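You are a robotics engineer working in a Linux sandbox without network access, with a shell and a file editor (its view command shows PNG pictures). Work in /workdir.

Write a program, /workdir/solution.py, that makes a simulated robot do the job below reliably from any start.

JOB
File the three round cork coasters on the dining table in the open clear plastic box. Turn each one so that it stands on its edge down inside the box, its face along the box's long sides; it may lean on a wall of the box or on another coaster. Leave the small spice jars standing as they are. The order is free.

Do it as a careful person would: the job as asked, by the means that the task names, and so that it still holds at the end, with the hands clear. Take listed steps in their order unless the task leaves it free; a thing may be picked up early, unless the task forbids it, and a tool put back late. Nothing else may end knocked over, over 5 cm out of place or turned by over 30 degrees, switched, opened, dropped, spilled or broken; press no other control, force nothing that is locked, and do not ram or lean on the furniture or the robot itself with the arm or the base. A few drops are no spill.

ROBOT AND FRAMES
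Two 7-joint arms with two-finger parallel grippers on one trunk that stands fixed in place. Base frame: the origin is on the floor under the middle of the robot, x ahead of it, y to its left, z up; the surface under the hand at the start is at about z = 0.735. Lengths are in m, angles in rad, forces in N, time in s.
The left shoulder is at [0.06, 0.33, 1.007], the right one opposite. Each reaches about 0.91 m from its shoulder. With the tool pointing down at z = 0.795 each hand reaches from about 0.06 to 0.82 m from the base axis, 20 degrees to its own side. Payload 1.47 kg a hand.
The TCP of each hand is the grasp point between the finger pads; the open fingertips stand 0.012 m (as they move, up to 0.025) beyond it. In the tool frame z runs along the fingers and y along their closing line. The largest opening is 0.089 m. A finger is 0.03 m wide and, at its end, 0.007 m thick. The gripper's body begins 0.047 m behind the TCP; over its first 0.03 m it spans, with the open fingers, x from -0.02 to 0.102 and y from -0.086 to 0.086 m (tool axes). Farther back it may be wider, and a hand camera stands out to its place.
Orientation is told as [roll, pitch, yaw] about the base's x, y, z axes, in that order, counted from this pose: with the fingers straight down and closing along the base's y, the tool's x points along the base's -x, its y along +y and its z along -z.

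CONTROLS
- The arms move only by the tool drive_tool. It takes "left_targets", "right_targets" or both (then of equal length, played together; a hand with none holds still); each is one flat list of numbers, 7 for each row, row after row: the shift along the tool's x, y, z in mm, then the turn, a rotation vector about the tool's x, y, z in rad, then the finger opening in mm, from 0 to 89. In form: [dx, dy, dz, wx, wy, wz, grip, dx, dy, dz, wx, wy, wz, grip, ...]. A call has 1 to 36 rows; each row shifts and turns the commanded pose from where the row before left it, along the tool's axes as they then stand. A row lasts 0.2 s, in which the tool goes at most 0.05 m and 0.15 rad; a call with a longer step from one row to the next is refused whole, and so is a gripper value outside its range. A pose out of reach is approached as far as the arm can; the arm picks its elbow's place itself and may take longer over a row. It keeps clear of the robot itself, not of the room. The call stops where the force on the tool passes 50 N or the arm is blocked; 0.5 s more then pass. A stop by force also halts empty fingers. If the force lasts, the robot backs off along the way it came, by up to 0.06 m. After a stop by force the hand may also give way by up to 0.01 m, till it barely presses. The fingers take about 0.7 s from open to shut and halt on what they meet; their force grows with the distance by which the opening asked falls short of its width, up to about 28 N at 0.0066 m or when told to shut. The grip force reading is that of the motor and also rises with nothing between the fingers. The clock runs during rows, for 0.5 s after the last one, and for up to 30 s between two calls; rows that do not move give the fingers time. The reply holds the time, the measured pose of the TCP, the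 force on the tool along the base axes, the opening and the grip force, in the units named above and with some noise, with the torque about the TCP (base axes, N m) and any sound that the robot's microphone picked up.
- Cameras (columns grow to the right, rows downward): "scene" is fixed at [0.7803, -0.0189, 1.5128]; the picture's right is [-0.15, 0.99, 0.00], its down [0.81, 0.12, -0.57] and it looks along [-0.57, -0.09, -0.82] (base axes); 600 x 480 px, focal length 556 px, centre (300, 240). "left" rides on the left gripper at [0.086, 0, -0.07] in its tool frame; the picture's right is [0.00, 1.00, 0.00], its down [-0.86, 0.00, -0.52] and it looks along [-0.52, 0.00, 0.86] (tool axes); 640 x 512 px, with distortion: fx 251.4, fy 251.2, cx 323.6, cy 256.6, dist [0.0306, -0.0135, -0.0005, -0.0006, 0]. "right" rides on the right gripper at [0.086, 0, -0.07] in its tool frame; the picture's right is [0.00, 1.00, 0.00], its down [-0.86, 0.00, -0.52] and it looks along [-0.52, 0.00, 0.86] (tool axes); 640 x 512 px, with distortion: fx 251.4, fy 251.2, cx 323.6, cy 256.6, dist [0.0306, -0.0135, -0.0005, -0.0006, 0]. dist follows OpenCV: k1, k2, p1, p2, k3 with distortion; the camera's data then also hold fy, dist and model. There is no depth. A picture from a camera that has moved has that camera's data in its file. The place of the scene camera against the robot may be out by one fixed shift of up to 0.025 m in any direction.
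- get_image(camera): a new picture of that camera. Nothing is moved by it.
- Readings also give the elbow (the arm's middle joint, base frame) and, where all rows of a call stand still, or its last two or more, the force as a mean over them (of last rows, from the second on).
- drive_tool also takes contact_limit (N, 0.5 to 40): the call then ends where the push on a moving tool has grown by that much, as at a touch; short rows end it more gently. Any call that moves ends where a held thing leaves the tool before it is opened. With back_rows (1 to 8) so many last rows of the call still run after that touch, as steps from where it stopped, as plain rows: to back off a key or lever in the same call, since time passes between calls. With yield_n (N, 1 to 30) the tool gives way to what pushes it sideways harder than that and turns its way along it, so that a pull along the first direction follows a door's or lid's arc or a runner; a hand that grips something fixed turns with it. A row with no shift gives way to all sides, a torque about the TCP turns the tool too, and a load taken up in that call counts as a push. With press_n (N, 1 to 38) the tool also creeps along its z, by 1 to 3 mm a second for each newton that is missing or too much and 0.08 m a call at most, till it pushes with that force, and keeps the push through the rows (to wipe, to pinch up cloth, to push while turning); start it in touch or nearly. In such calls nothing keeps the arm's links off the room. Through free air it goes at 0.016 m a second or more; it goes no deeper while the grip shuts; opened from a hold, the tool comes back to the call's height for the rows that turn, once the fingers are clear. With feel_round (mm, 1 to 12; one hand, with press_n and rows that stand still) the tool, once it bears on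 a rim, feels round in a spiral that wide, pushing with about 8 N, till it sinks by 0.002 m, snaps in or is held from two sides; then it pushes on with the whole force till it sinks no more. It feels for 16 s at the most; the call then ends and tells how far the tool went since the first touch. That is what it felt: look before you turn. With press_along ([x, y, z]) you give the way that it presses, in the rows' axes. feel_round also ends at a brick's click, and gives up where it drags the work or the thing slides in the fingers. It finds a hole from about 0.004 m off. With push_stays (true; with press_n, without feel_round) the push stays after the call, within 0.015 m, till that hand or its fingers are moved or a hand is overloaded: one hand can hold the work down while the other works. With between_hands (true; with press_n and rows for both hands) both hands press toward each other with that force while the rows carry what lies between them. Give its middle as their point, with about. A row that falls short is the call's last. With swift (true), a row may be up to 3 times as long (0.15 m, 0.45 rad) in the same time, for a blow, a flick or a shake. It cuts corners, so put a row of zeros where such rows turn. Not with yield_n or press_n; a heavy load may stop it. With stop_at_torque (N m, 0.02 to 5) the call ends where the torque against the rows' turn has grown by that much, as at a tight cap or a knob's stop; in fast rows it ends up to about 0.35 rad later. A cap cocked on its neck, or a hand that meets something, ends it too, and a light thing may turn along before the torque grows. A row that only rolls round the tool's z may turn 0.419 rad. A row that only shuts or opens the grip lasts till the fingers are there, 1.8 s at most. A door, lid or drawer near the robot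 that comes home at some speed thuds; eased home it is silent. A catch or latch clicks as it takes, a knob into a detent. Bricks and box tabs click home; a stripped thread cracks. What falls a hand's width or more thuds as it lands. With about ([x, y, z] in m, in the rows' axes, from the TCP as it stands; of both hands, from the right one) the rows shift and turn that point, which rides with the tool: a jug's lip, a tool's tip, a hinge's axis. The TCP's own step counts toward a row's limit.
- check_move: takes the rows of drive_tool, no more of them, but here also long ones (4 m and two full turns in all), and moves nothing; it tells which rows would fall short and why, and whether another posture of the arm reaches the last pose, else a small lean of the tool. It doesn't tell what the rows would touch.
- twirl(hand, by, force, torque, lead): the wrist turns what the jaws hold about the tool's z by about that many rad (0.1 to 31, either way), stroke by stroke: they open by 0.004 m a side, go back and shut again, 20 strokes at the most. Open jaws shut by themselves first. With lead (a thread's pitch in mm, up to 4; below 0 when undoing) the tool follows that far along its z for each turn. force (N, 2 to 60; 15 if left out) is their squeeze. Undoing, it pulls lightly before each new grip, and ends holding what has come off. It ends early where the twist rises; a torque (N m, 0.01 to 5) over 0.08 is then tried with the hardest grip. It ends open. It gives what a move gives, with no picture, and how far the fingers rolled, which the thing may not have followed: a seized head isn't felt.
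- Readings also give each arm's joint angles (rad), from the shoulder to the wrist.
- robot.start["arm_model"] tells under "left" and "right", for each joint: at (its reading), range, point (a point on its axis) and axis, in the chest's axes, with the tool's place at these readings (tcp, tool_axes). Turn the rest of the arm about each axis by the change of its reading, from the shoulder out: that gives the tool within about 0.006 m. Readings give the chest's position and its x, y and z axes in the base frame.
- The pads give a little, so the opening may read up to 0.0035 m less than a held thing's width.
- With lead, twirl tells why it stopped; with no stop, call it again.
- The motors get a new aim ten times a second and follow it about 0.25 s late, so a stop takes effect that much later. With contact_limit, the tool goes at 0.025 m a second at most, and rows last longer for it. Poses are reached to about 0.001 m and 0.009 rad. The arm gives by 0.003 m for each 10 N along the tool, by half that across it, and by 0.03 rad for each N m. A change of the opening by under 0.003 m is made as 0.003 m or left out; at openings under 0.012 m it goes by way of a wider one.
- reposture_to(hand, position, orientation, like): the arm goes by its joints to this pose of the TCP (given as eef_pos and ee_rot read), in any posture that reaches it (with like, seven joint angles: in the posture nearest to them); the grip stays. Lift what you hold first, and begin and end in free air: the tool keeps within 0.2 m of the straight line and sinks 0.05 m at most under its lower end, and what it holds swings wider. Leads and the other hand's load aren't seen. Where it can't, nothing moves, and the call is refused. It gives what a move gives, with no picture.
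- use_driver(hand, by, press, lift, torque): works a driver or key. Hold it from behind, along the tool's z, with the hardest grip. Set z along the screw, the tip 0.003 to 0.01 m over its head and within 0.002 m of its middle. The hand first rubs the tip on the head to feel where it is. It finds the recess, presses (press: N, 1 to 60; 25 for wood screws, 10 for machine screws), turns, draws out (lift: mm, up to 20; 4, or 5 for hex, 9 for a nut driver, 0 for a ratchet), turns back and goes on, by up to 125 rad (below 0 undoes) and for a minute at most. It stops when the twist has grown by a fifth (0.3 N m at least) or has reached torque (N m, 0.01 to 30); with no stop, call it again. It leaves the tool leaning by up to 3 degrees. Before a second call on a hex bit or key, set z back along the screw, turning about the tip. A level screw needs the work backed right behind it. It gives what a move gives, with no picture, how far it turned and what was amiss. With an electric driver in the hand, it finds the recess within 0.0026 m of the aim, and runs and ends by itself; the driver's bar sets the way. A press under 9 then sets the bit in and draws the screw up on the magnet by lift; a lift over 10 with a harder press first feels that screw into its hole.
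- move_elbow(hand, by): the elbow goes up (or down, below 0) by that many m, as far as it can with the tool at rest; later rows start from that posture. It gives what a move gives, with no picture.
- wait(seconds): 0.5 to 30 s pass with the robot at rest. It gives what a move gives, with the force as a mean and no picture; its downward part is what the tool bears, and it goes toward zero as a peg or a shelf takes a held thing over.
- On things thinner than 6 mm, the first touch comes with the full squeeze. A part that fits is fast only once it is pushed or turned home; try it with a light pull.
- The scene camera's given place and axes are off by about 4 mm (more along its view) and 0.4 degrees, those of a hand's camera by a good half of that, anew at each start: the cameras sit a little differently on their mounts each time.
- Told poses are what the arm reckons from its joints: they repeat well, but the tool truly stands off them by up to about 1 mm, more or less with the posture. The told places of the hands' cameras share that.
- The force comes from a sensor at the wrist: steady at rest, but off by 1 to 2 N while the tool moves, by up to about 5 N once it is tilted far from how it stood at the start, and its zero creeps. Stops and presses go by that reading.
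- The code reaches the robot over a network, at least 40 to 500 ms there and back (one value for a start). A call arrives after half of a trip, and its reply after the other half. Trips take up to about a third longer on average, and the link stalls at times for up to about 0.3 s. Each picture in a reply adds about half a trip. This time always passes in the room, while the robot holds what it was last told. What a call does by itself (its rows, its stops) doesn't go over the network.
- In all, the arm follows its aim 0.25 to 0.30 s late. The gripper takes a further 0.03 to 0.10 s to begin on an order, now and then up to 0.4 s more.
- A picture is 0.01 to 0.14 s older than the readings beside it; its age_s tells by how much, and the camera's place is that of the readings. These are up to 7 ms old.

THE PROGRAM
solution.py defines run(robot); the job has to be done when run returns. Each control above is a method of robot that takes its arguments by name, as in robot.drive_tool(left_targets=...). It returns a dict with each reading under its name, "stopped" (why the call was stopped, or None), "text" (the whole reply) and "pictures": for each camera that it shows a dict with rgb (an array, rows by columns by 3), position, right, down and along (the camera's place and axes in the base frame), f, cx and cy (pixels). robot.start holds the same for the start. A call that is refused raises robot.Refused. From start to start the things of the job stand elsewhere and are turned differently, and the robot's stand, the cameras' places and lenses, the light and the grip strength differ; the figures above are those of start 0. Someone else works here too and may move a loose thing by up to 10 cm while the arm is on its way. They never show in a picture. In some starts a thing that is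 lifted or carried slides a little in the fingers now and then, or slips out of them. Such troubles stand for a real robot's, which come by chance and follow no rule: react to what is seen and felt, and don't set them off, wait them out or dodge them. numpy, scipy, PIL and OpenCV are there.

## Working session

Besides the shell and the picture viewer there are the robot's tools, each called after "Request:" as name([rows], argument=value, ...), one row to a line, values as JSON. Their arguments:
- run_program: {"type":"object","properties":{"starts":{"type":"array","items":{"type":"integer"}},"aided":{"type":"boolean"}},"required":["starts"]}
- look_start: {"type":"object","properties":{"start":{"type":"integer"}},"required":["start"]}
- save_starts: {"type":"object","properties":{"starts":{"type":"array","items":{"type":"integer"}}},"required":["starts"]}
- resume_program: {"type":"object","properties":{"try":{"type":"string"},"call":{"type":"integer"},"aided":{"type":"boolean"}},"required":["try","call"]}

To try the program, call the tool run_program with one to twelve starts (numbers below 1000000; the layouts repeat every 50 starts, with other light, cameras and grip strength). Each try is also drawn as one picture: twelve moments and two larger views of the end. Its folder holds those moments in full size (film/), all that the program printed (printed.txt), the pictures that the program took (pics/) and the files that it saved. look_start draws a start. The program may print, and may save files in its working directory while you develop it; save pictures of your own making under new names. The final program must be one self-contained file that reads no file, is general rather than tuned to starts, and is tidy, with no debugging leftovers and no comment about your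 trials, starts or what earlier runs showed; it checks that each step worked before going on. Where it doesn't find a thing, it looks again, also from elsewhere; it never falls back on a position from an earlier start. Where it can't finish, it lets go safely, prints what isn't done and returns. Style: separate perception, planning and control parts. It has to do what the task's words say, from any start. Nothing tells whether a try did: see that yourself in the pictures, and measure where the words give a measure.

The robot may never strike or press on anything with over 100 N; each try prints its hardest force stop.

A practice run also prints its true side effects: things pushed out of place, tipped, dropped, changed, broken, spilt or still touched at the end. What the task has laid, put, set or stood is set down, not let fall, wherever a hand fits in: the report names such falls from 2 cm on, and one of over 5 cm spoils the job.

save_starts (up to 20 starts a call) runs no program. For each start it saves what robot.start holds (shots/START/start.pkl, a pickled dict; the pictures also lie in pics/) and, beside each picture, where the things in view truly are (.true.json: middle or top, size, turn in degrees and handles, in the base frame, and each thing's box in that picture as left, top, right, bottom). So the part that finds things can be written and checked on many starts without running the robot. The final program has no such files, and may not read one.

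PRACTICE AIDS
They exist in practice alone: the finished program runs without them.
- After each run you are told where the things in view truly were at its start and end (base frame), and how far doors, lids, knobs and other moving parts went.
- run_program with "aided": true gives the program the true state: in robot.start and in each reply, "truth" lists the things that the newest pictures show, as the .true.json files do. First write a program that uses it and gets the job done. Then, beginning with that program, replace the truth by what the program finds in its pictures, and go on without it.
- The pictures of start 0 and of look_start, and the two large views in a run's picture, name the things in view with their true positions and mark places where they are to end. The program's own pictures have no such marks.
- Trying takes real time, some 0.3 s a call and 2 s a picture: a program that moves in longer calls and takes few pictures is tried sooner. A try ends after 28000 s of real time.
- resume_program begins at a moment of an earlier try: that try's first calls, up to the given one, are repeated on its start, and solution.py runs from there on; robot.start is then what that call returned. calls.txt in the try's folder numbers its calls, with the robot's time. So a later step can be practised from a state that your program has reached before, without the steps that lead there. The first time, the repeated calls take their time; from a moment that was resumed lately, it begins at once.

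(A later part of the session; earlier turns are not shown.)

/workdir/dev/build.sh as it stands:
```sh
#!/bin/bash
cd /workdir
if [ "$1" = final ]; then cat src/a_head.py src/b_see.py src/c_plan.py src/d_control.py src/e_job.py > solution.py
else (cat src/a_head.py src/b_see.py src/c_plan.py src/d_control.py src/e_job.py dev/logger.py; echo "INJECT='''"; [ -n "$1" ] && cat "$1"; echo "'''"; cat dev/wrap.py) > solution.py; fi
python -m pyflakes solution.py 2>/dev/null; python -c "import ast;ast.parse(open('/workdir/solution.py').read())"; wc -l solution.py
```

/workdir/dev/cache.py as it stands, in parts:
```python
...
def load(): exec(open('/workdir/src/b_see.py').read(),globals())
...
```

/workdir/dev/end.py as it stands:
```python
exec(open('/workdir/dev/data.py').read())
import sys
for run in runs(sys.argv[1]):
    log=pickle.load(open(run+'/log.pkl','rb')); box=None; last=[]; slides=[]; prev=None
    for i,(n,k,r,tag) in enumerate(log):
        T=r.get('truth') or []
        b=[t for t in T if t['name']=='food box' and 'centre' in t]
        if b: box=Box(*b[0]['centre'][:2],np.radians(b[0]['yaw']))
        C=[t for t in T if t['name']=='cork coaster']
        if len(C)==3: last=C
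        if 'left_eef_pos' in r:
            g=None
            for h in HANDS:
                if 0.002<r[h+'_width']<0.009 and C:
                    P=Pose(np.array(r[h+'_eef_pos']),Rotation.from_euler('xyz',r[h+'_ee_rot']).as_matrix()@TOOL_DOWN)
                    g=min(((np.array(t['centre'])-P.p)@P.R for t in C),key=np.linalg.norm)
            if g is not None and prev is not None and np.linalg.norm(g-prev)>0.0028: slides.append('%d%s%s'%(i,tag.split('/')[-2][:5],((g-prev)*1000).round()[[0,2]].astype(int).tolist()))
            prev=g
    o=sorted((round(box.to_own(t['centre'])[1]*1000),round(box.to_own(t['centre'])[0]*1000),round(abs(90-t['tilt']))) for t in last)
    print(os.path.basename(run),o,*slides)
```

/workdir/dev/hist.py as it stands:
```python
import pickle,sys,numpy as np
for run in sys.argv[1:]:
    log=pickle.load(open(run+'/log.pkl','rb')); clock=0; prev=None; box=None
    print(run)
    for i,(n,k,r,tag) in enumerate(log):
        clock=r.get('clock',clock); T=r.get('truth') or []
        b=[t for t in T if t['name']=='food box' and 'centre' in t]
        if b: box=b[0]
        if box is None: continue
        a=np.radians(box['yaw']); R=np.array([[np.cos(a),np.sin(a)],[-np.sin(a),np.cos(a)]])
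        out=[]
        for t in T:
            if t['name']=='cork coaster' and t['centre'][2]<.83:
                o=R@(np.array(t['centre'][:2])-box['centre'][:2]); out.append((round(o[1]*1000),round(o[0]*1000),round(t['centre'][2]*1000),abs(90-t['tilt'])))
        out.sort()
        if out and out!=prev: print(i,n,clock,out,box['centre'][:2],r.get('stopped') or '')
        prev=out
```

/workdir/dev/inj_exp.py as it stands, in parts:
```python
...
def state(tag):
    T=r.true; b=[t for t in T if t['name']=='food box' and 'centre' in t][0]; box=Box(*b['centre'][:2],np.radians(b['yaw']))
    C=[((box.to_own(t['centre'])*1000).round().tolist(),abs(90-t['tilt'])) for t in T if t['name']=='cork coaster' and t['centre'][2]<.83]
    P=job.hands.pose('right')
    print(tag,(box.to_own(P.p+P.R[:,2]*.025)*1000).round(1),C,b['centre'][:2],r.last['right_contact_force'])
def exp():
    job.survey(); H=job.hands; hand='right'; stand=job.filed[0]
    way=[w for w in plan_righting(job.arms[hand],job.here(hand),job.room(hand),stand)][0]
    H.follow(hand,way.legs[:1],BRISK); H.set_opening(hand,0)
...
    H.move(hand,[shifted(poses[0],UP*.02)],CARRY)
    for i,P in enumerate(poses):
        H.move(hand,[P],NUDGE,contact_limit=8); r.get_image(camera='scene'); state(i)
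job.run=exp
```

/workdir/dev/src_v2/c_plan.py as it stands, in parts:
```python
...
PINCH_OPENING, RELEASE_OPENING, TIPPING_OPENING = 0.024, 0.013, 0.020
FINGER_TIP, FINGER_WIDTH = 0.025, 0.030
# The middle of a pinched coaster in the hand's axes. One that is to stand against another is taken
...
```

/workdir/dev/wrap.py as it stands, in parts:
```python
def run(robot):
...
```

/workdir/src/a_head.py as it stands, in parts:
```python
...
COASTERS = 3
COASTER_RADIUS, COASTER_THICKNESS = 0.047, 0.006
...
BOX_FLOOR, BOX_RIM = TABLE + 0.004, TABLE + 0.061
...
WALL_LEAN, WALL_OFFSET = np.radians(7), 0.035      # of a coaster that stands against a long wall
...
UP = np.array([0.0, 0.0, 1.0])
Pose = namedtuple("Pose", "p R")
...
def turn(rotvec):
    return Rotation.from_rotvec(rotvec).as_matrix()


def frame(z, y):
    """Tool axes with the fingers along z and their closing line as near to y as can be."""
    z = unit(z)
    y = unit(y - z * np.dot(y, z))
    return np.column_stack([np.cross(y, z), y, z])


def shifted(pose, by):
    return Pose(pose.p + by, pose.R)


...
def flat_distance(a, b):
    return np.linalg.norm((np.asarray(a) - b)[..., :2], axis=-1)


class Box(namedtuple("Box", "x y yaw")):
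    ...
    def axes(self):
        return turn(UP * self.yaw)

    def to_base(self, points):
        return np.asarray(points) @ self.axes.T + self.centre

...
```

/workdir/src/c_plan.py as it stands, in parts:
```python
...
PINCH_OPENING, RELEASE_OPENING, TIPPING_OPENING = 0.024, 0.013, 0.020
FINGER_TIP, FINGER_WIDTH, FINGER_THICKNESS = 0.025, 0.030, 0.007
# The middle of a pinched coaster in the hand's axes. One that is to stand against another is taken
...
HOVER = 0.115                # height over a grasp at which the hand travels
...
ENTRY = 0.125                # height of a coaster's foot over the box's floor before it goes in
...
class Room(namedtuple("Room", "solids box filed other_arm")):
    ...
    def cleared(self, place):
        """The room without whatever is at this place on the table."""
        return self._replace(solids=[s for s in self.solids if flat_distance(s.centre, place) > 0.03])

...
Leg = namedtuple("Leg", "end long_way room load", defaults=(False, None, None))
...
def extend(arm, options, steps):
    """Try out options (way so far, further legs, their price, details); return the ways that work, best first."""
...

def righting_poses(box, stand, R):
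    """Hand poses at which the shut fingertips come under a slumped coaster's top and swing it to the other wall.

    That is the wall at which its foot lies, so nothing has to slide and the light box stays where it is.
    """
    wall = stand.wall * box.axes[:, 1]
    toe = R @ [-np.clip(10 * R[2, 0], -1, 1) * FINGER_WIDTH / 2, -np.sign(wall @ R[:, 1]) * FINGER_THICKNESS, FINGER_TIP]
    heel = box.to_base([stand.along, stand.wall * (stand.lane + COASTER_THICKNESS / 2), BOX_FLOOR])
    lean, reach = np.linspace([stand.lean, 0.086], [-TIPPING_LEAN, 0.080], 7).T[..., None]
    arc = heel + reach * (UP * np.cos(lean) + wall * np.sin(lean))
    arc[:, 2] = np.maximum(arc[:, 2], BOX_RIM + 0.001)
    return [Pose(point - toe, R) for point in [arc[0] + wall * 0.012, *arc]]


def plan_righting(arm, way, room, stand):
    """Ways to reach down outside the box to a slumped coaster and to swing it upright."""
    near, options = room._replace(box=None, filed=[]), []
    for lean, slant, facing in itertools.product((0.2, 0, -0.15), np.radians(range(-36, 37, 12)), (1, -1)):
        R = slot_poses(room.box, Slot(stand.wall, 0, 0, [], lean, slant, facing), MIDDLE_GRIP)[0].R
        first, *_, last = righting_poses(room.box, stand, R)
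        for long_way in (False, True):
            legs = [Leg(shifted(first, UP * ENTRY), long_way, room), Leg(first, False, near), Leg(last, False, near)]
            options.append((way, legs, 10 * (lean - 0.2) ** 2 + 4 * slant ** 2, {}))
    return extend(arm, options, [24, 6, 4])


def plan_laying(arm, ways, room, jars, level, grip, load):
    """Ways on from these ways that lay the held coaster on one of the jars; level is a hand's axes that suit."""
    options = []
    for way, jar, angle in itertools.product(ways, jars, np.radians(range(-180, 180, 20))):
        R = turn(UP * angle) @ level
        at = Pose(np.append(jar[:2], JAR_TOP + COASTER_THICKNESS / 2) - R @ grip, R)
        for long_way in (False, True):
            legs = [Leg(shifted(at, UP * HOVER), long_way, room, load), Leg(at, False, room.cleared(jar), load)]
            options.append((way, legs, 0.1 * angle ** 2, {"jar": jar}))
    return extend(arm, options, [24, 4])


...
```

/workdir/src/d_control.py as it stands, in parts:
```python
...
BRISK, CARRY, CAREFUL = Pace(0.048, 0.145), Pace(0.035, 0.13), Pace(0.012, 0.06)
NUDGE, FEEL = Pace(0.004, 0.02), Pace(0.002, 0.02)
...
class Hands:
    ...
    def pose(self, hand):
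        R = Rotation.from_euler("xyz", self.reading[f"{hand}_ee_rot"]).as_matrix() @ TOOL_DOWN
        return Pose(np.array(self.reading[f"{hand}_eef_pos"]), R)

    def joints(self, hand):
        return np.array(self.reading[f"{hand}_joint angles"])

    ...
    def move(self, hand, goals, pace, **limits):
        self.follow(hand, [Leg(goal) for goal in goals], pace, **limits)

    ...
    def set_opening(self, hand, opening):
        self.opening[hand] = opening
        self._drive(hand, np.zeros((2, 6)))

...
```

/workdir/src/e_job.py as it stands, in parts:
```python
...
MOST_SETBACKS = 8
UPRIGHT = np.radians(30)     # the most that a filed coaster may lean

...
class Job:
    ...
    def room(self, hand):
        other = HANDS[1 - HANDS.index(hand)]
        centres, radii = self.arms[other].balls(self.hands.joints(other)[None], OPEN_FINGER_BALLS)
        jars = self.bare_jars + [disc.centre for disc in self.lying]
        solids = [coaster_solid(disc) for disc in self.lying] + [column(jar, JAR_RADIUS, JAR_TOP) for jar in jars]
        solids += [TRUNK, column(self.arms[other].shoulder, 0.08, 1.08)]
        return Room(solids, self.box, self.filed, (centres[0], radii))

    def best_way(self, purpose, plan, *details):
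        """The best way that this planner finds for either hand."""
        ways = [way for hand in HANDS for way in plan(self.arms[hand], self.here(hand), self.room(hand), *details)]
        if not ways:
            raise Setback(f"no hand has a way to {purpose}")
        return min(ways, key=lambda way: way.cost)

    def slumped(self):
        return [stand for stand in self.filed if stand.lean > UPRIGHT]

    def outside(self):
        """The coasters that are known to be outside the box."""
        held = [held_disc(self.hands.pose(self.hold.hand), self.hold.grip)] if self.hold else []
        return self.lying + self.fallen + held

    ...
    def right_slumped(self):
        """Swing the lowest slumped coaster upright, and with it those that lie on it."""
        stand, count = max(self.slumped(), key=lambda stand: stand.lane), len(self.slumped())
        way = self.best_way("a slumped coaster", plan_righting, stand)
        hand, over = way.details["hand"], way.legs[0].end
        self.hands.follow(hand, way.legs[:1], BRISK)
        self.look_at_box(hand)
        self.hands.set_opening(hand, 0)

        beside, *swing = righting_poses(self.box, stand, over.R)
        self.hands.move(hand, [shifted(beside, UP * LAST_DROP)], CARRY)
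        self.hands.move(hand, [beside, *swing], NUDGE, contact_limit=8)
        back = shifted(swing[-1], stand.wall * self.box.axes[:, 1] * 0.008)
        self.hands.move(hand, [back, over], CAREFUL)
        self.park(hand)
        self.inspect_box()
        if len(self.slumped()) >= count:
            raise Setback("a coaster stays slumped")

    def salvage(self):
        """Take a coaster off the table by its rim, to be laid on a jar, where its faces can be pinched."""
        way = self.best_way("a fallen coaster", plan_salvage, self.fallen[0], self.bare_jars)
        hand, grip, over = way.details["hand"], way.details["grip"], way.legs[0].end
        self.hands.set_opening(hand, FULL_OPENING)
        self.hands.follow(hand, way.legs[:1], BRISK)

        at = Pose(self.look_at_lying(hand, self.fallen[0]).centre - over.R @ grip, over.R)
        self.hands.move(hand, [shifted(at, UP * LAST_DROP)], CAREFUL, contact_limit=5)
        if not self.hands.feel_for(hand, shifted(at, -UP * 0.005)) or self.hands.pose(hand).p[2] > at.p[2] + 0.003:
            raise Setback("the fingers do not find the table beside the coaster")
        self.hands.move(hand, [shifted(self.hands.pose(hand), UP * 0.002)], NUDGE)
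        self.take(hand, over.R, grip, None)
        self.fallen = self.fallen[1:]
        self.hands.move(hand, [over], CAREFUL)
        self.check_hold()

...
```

Request:
resume_program(try="020_start28", call=21, aided=true)

```text
start 28: the program ran to its end; ended at 113 s after 34 calls; force stops 0; side effects: none; picture: runs/024_start28/film.png
truly, at the start (base frame, m): cork coaster middle [0.37, 0.0, 0.834], turned 90.0 degrees; food box top [0.532, 0.013, 0.739], turned 60.0 degrees; cork coaster middle [0.45, 0.18, 0.834], turned 90.0 degrees; cork coaster middle [0.45, -0.2, 0.834], turned 90.0 degrees; spice jar middle [0.45, -0.2, 0.781], turned 90.0 degrees; spice jar middle [0.45, 0.18, 0.781], turned 90.0 degrees; spice jar middle [0.37, 0.0, 0.781], turned 90.0 degrees; food box middle [0.532, 0.013, 0.765], turned 60.0 degrees; autumn mug middle [0.588, -0.489, 0.788], turned -130.0 degrees
truly, at the end (base frame, m): cork coaster middle [0.37, 0.0, 0.834], turned 90.0 degrees; food box top [0.529, 0.015, 0.739], turned 58.0 degrees; cork coaster middle [0.45, 0.18, 0.834], turned 90.0 degrees; cork coaster middle [0.52, -0.006, 0.77], turned 154.0 degrees; food box middle [0.529, 0.015, 0.765], turned 58.0 degrees; spice jar middle [0.37, 0.0, 0.781], turned 90.0 degrees; spice jar middle [0.45, 0.18, 0.781], turned 90.0 degrees; lid middle [0.45, -0.2, 0.823], turned 90.0 degrees; spice jar middle [0.45, -0.2, 0.781], turned 90.0 degrees; round trivet middle [0.772, -0.139, 0.739], turned 90.0 degrees
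0 [-23.3 -54.9 796.5] [([-23.0, -3.0, 770.0], 50)] [0.532, 0.013] [0.1, 0.4, -0.2]
1 [-21.8 -46.  797.2] [([-23.0, -3.0, 770.0], 50)] [0.53, 0.014] [0.4, 0.1, -0.3]
2 [-21.6 -38.2 805.2] [([-23.0, -3.0, 770.0], 50)] [0.529, 0.015] [0.1, 0.5, 0.0]
3 [-22.8 -26.4 810.9] [([-23.0, -3.0, 770.0], 50)] [0.529, 0.015] [0.2, 0.1, -0.4]
4 [-23.4 -13.6 815.1] [([-23.0, -3.0, 770.0], 50)] [0.529, 0.015] [0.4, 0.1, -0.2]
5 [-23.9  -2.7 819.2] [([-23.0, -3.0, 770.0], 50)] [0.529, 0.015] [0.0, 0.2, -0.5]
6 [-23.2  11.5 820.4] [([-23.0, -3.0, 770.0], 50)] [0.529, 0.015] [0.1, 0.2, -0.3]
7 [-25.1  23.6 817.9] [([-23.0, -3.0, 770.0], 50)] [0.529, 0.015] [0.6, 0.4, -0.4]
seen [48] t 113.1
```

```bash
cd /workdir && python - <<'EOF'
p='dev/inj_exp.py'; s=open(p).read()
a=s.index("    R=frame(-UP,way")
s=s[:a]+'''    box=job.box; R=turn(UP*np.pi/2)@frame(-UP,way.legs[0].end.R[:,1])
    if abs(job.hands.joints(hand)[6])>9: pass
    H.move(hand,[Pose(H.pose(hand).p,R)],CARRY); print(H.joints(hand), (box.axes.T@R).round(1).tolist())
    H.set_opening(hand,0.0)
    pts=[(.050,.0005),(.040,.0005),(.036,.003),(.031,.007),(.024,.012),(.015,.017),(.005,.021),(-.010,.024),(-.025,.025),(-.037,.025)]
    poses=[Pose(box.to_base([stand.along,stand.wall*(y+.0145),BOX_RIM+dz+.025]),R) for y,dz in pts]
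    H.move(hand,[shifted(poses[0],UP*.02)],CARRY)
    for i,P in enumerate(poses):
        H.move(hand,[P],NUDGE,contact_limit=8); r.get_image(camera='scene'); state(i)
job.run=exp
'''
open(p,'w').write(s)
EOF
dev/build.sh dev/inj_exp.py
```

```text
1380 solution.py
```

Request:
resume_program(try="020_start28", call=21, aided=true)

```text
start 28: the program ran to its end; ended at 122 s after 40 calls; force stops 0; side effects: none; picture: runs/025_start28/film.png
truly, at the start (base frame, m): cork coaster middle [0.37, 0.0, 0.834], turned 90.0 degrees; food box top [0.532, 0.013, 0.739], turned 60.0 degrees; cork coaster middle [0.45, 0.18, 0.834], turned 90.0 degrees; cork coaster middle [0.45, -0.2, 0.834], turned 90.0 degrees; spice jar middle [0.45, -0.2, 0.781], turned 90.0 degrees; spice jar middle [0.45, 0.18, 0.781], turned 90.0 degrees; spice jar middle [0.37, 0.0, 0.781], turned 90.0 degrees; food box middle [0.532, 0.013, 0.765], turned 60.0 degrees; autumn mug middle [0.588, -0.489, 0.788], turned -130.0 degrees
truly, at the end (base frame, m): cork coaster middle [0.37, 0.0, 0.834], turned 90.0 degrees; food box top [0.531, 0.014, 0.739], turned 59.0 degrees; cork coaster middle [0.45, 0.18, 0.834], turned 90.0 degrees; cork coaster middle [0.498, 0.015, 0.784], turned -56.0 degrees; food box middle [0.531, 0.014, 0.765], turned 59.0 degrees; spice jar middle [0.37, 0.0, 0.781], turned 90.0 degrees; spice jar middle [0.45, 0.18, 0.781], turned 90.0 degrees; lid middle [0.45, -0.2, 0.823], turned 90.0 degrees; spice jar middle [0.45, -0.2, 0.781], turned 90.0 degrees; round trivet middle [0.772, -0.139, 0.739], turned 90.0 degrees
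[-0.031  0.511  0.705  1.543 -0.344  1.21  -1.876] [[0.0, 1.0, 0.0], [1.0, -0.0, 0.0], [0.0, 0.0, -1.0]]
0 [-24.4 -64.3 796.8] [([-23.0, -3.0, 770.0], 50)] [0.532, 0.013] [0.2, 0.1, -0.4]
1 [-23.5 -55.  796.1] [([-23.0, -3.0, 770.0], 50)] [0.532, 0.013] [0.1, 0.0, -0.3]
2 [-22.7 -50.1 799.7] [([-21.0, -1.0, 773.0], 46)] [0.532, 0.013] [0.1, 0.1, -0.3]
3 [-23.1 -46.8 802.6] [([-19.0, 1.0, 774.0], 43)] [0.532, 0.013] [0.2, 0.2, -0.3]
4 [-22.9 -38.7 808. ] [([-20.0, 6.0, 777.0], 36)] [0.532, 0.013] [0.2, 0.2, -0.4]
5 [-23.1 -30.  812.9] [([-20.0, 9.0, 780.0], 29)] [0.532, 0.013] [0.2, 0.2, -0.3]
6 [-23.  -19.5 817.6] [([-20.0, 15.0, 783.0], 22)] [0.532, 0.013] [0.1, 0.2, -0.2]
7 [-23.1  -4.9 819.9] [([-19.0, 22.0, 785.0], 12)] [0.532, 0.013] [0.2, 0.2, -0.4]
8 [-22.7  10.3 820.7] [([-20.0, 29.0, 785.0], 1)] [0.532, 0.013] [0.2, 0.3, -0.2]
9 [-23.5  21.5 820.9] [([-16.0, 29.0, 784.0], 17)] [0.531, 0.014] [0.2, 0.3, -0.3]
seen [49] t 122.1
```

```bash
cd /workdir && python - <<'EOF'
p='src/c_plan.py'; s=open(p).read()
a=s.index('def righting_poses'); b=s.index('def plan_laying')
s=s[:a]+'''def righting_poses(box, stand, R):
    """Hand poses at which the side of the shut fingertips catches a slumped coaster's top and swings it over.

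    It turns about its foot, which lies at the other wall: nothing has to slide, so the light box stays put.
    """
    wall = stand.wall * box.axes[:, 1]
    toe = R @ [-np.sign(wall @ R[:, 0]) * FINGER_WIDTH / 2, -0.015 * R[2, 1], FINGER_TIP]
    heel = box.to_base([stand.along, stand.wall * (stand.lane + COASTER_THICKNESS / 2), BOX_FLOOR])
    lean, reach = np.linspace([stand.lean, 0.087], [-WALL_LEAN / 2, 0.081], 7).T[..., None]
    arc = heel + reach * (UP * np.cos(lean) + wall * np.sin(lean))
    arc[:, 2] = np.maximum(arc[:, 2], BOX_RIM + 0.001)
    return [Pose(point - toe, R) for point in [arc[0] + wall * 0.018, *arc]]


def plan_righting(arm, way, room, stand):
    """Ways to reach down outside the box to a slumped coaster and to swing it upright."""
    length, width, _ = room.box.axes.T
    near, options = room._replace(box=None, filed=[]), []
    for lean, slant, facing in itertools.product((0, 0.15, -0.15, -0.3), (0, 0.25, -0.25, 0.5, -0.5), (1, -1)):
        R = frame(-UP - stand.wall * width * lean + length * slant, facing * length)
        first, *_, last = righting_poses(room.box, stand, R)
        for long_way in (False, True):
            legs = [Leg(shifted(first, UP * ENTRY), long_way, room), Leg(first, False, near), Leg(last, False, near)]
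            options.append((way, legs, 20 * lean ** 2 + 4 * slant ** 2, {}))
    return extend(arm, options, [24, 6, 4])


'''+s[b:]
s=s.replace("FINGER_TIP, FINGER_WIDTH, FINGER_THICKNESS = 0.025, 0.030, 0.007","FINGER_TIP, FINGER_WIDTH = 0.025, 0.030")
open(p,'w').write(s)
EOF
cat > dev/inj_res.py <<'EOF'
SRC='020_start27 020_start28 020_start29 020_start33 021_start28'
import builtins
job.run.__func__.__globals__['MOST_SETBACKS']=3
EOF
dev/build.sh dev/inj_res.py
```

```text
1364 solution.py
```

Request:
resume_program(try="020_start28", call=21, aided=true)

```text
start 28: the program ran to its end; ended at 206 s after 68 calls; force stops 0; side effects: none; picture: runs/026_start28/film.png
truly, at the start (base frame, m): cork coaster middle [0.37, 0.0, 0.834], turned 90.0 degrees; food box top [0.532, 0.013, 0.739], turned 60.0 degrees; cork coaster middle [0.45, 0.18, 0.834], turned 90.0 degrees; cork coaster middle [0.45, -0.2, 0.834], turned 90.0 degrees; spice jar middle [0.45, -0.2, 0.781], turned 90.0 degrees; spice jar middle [0.45, 0.18, 0.781], turned 90.0 degrees; spice jar middle [0.37, 0.0, 0.781], turned 90.0 degrees; food box middle [0.532, 0.013, 0.765], turned 60.0 degrees; autumn mug middle [0.588, -0.489, 0.788], turned -130.0 degrees
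truly, at the end (base frame, m): cork coaster middle [0.557, -0.013, 0.785], turned -162.0 degrees; food box top [0.532, 0.01, 0.739], turned 60.0 degrees; cork coaster middle [0.518, 0.034, 0.785], turned 83.0 degrees; cork coaster middle [0.498, 0.011, 0.785], turned -70.0 degrees; lid middle [0.45, -0.2, 0.823], turned 90.0 degrees; autumn mug middle [0.588, -0.489, 0.788], turned -130.0 degrees; lid middle [0.45, 0.18, 0.823], turned 90.0 degrees; spice jar middle [0.45, -0.2, 0.781], turned 90.0 degrees; spice jar middle [0.45, 0.18, 0.781], turned 90.0 degrees
All coasters stand in the box.
right_slumped r:l7 l:l6 seen [10, 7, 8] t 205.4
```

Request:
resume_program(try="020_start27", call=40, aided=true)

```text
start 27: the program ran to its end; ended at 225 s after 47 calls; force stops 0; side effects: none; picture: runs/027_start27/film.png
truly, at the start (base frame, m): cork coaster middle [0.42, 0.05, 0.834], turned 90.0 degrees; food box top [0.624, 0.165, 0.739], turned -105.0 degrees; cork coaster middle [0.5, 0.23, 0.834], turned 90.0 degrees; cork coaster middle [0.5, -0.15, 0.834], turned 90.0 degrees; spice jar middle [0.42, 0.05, 0.781], turned 90.0 degrees; spice jar middle [0.5, -0.15, 0.781], turned 90.0 degrees; spice jar middle [0.5, 0.23, 0.781], turned 90.0 degrees; food box middle [0.624, 0.165, 0.765], turned -105.0 degrees
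truly, at the end (base frame, m): cork coaster middle [0.592, 0.187, 0.786], turned -127.0 degrees; food box top [0.622, 0.17, 0.739], turned -104.0 degrees; cork coaster middle [0.653, 0.189, 0.785], turned 68.0 degrees; cork coaster middle [0.646, 0.17, 0.785], turned -141.0 degrees; lid middle [0.5, 0.23, 0.823], turned 90.0 degrees; spice jar middle [0.5, 0.23, 0.781], turned 90.0 degrees; autumn mug middle [0.638, -0.439, 0.788], turned -130.0 degrees; lid middle [0.5, -0.15, 0.823], turned 90.0 degrees; oilcloth clip middle [0.282, -0.53, 0.723], turned 90.0 degrees; spice jar middle [0.5, -0.15, 0.781], turned 90.0 degrees; lid middle [0.42, 0.05, 0.823], turned 90.0 degrees; food box middle [0.622, 0.17, 0.765], turned -104.0 degrees
All coasters stand in the box.
right_slumped l:l7 seen [5, 8, 5] t 224.8
```

Request:
resume_program(try="020_start33", call=40, aided=true)

```text
start 33: the program ran to its end; ended at 223 s after 47 calls; force stops 0; side effects: none; picture: runs/028_start33/film.png
truly, at the start (base frame, m): cork coaster middle [0.37, 0.0, 0.834], turned 90.0 degrees; food box top [0.611, 0.103, 0.739], turned 113.0 degrees; cork coaster middle [0.45, 0.18, 0.834], turned 90.0 degrees; cork coaster middle [0.45, -0.2, 0.834], turned 90.0 degrees; spice jar middle [0.45, -0.2, 0.781], turned 90.0 degrees; spice jar middle [0.37, 0.0, 0.781], turned 90.0 degrees; spice jar middle [0.45, 0.18, 0.781], turned 90.0 degrees; food box middle [0.611, 0.103, 0.765], turned 113.0 degrees; round trivet middle [0.772, -0.139, 0.739], turned 90.0 degrees; autumn mug middle [0.588, -0.489, 0.788], turned -130.0 degrees
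truly, at the end (base frame, m): cork coaster middle [0.645, 0.108, 0.786], turned -16.0 degrees; food box top [0.611, 0.104, 0.739], turned 113.0 degrees; cork coaster middle [0.59, 0.087, 0.785], turned -84.0 degrees; cork coaster middle [0.577, 0.096, 0.785], turned -35.0 degrees; lid middle [0.45, -0.2, 0.823], turned 90.0 degrees; lid middle [0.45, 0.18, 0.823], turned 90.0 degrees; autumn mug middle [0.588, -0.489, 0.788], turned -130.0 degrees; spice jar middle [0.45, -0.2, 0.781], turned 90.0 degrees; spice jar middle [0.45, 0.18, 0.781], turned 90.0 degrees; oilcloth clip middle [0.232, -0.58, 0.723], turned 90.0 degrees
All coasters stand in the box.
right_slumped l:l7 seen [6, 2, 5] t 222.5
```

Request:
resume_program(try="021_start28", call=97, aided=true)

```text
start 28: the program ran to its end; ended at 352 s after 59 calls; force stops 0; side effects: none; picture: runs/029_start28/film.png
truly, at the start (base frame, m): cork coaster middle [0.37, 0.0, 0.834], turned 90.0 degrees; food box top [0.532, 0.013, 0.739], turned 60.0 degrees; cork coaster middle [0.45, 0.18, 0.834], turned 90.0 degrees; cork coaster middle [0.45, -0.2, 0.834], turned 90.0 degrees; spice jar middle [0.45, -0.2, 0.781], turned 90.0 degrees; spice jar middle [0.45, 0.18, 0.781], turned 90.0 degrees; spice jar middle [0.37, 0.0, 0.781], turned 90.0 degrees; food box middle [0.532, 0.013, 0.765], turned 60.0 degrees; autumn mug middle [0.588, -0.489, 0.788], turned -130.0 degrees
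truly, at the end (base frame, m): cork coaster middle [0.555, -0.014, 0.785], turned -161.0 degrees; food box top [0.532, 0.012, 0.739], turned 60.0 degrees; cork coaster middle [0.557, 0.014, 0.785], turned -79.0 degrees; cork coaster middle [0.55, -0.011, 0.785], turned 19.0 degrees; lid middle [0.45, -0.2, 0.823], turned 90.0 degrees; autumn mug middle [0.588, -0.489, 0.788], turned -130.0 degrees; lid middle [0.45, 0.18, 0.823], turned 90.0 degrees; spice jar middle [0.45, -0.2, 0.781], turned 90.0 degrees; spice jar middle [0.45, 0.18, 0.781], turned 90.0 degrees; plastic tub middle [0.445, -0.71, 0.805], turned 90.0 degrees; oilcloth clip middle [0.232, -0.58, 0.723], turned 90.0 degrees
Not done: only 2 of 3 coasters are seen to stand upright in the box.
right_slumped right_slumped seen [8, 11] t 352.1
```

```bash
cd /workdir && python dev/hist.py runs/029_start28 | cut -c1-150 | head; grep '^#' runs/029_start28/trace.txt | cut -c1-200; python dev/end.py '02[6-9]*'; python - <<'EOF'
import pickle
log=pickle.load(open('/workdir/runs/029_start28/log.pkl','rb'))
print([i for i,e in enumerate(log) if e[0]=='get_image' and 'check_box' in e[3]])
EOF
```

```text
runs/029_start28
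4 reposture_to 221.8 [(-1, -11, 775, 42), (7, -8, 775, 42), (16, 9, 775, 42)] [0.532, 0.012] 
38 drive_tool 282.5 [(-20, -13, 785, 13), (-14, -9, 785, 13), (-9, 9, 785, 13)] [0.532, 0.012] 
39 drive_tool 284.9 [(-31, -13, 786, 1), (-25, -11, 785, 1), (-20, 8, 786, 1)] [0.532, 0.012] 
40 drive_tool 289.1 [(-31, -11, 785, 1), (-25, -11, 785, 1), (12, 15, 773, 45)] [0.532, 0.012] 
50 drive_tool 317.5 [(-31, -11, 785, 1), (-25, -11, 785, 1), (-11, 15, 785, 10)] [0.532, 0.012] 
51 drive_tool 320.1 [(-33, -11, 785, 8), (-27, -11, 785, 8), (-21, 14, 785, 8)] [0.532, 0.012] 
# check box err -0 0 0.1 [[1.0, 0.716, 0.009, 0.034, 0.009], [1.0, 0.808, -0.012, 0.027, -0.002]]
# check box err 0 0 0.4 [[1.0, 0.708, 0.009, 0.034, -0.002], [1.0, 0.763, -0.012, 0.022, -0.004]]
# check box err 0 -0 0.4 [[1.0, 0.714, 0.009, 0.034, -0.001], [1.0, 0.753, -0.012, 0.021, -0.009]]
# survey  []
# check box err -0 0 0.2 [[1.0, 0.76, 0.015, 0.034, -0.016], [-1.0, 0.079, -0.01, 0.029, -0.064]]
# check box err -0 0 0.2 [[-1.0, 0.131, 0.013, 0.024, -0.0], [-1.0, 0.2, -0.01, 0.033, -0.035]]
026_start28 [(-33, -7, 8), (24, 14, 11), (30, -16, 9)] 54carry[2, 2]
027_start27 [(-33, -9, 6), (23, -6, 10), (25, -26, 10)] 36move[0, 4]
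028_start33 [(-33, -10, 7), (26, -7, 2), (34, 6, 6)]
029_start28 [(-33, -11, 8), (-27, -11, 8), (-21, 14, 8)]
[12, 22, 32, 44, 56]
```

```bash
cd /workdir && python - <<'EOF'
p='src/c_plan.py'; s=open(p).read()
s=s.replace("def righting_poses(box, stand, R):","def righting_poses(box, stand, count, R):")
s=s.replace('''    It turns about its foot, which lies at the other wall: nothing has to slide, so the light box stays put.
''','''    It turns about its foot, which lies at the other wall, until the count of coasters in the box stands there.
    Nothing has to slide, so the light box stays put.
''')
s=s.replace('''    heel = box.to_base([stand.along, stand.wall * (stand.lane + COASTER_THICKNESS / 2), BOX_FLOOR])
    lean, reach = np.linspace([stand.lean, 0.087], [-WALL_LEAN / 2, 0.081], 7).T[..., None]
    arc = heel + reach * (UP * np.cos(lean) + wall * np.sin(lean))
''','''    heel, last = stand.lane + COASTER_THICKNESS / 2, count * COASTER_THICKNESS - WALL_OFFSET - 0.0045
    lean, reach = np.linspace([stand.lean, 0.087], [np.arcsin((last - heel) / 0.081), 0.081], 7).T[..., None]
    arc = box.to_base([stand.along, stand.wall * heel, BOX_FLOOR]) + reach * (UP * np.cos(lean) + wall * np.sin(lean))
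''')
s=s.replace("def plan_righting(arm, way, room, stand):","def plan_righting(arm, way, room, stand, count):")
s=s.replace("righting_poses(room.box, stand, R)","righting_poses(room.box, stand, count, R)")
# salvage: prefer a jar that is reached without passing over the box
s=s.replace('''            options.append((way, legs, 0.1 * angle ** 2, {"jar": jar}))
''','''            options.append((way, legs, 0.1 * angle ** 2 + over_box, {"jar": jar}))
''')
s=s.replace('''        for long_way in (False, True):
            legs = [Leg(shifted(at, UP * HOVER), long_way, room, load), Leg(at, False, room.cleared(jar), load)]
''','''        over_box = 30 * max(0, 0.15 - flat_distance(np.linspace(way.pose.p, jar, 12)[1:], room.box.centre).min())
        for long_way in (False, True):
            legs = [Leg(shifted(at, UP * HOVER), long_way, room, load), Leg(at, False, room.cleared(jar), load)]
''')
open(p,'w').write(s)
p='src/e_job.py'; s=open(p).read()
s=s.replace('''        stand, count = max(self.slumped(), key=lambda stand: stand.lane), len(self.slumped())
        way = self.best_way("a slumped coaster", plan_righting, stand)
''','''        slumped, count = self.slumped(), COASTERS - len(self.outside())
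        stand = max(slumped, key=lambda stand: stand.lane)
        way = self.best_way("a slumped coaster", plan_righting, stand, count)
''')
s=s.replace("righting_poses(self.box, stand, over.R)","righting_poses(self.box, stand, count, over.R)")
s=s.replace("if len(self.slumped()) >= count:","if len(self.slumped()) >= len(slumped):")
s=s.replace("UPRIGHT = np.radians(30) ","UPRIGHT = np.radians(35) ")
s=s.replace("shifted(self.hands.pose(hand), UP * 0.002)], NUDGE)","shifted(self.hands.pose(hand), UP * 0.001)], NUDGE)")
open(p,'w').write(s)
EOF
dev/build.sh
```

```text
1364 solution.py
```

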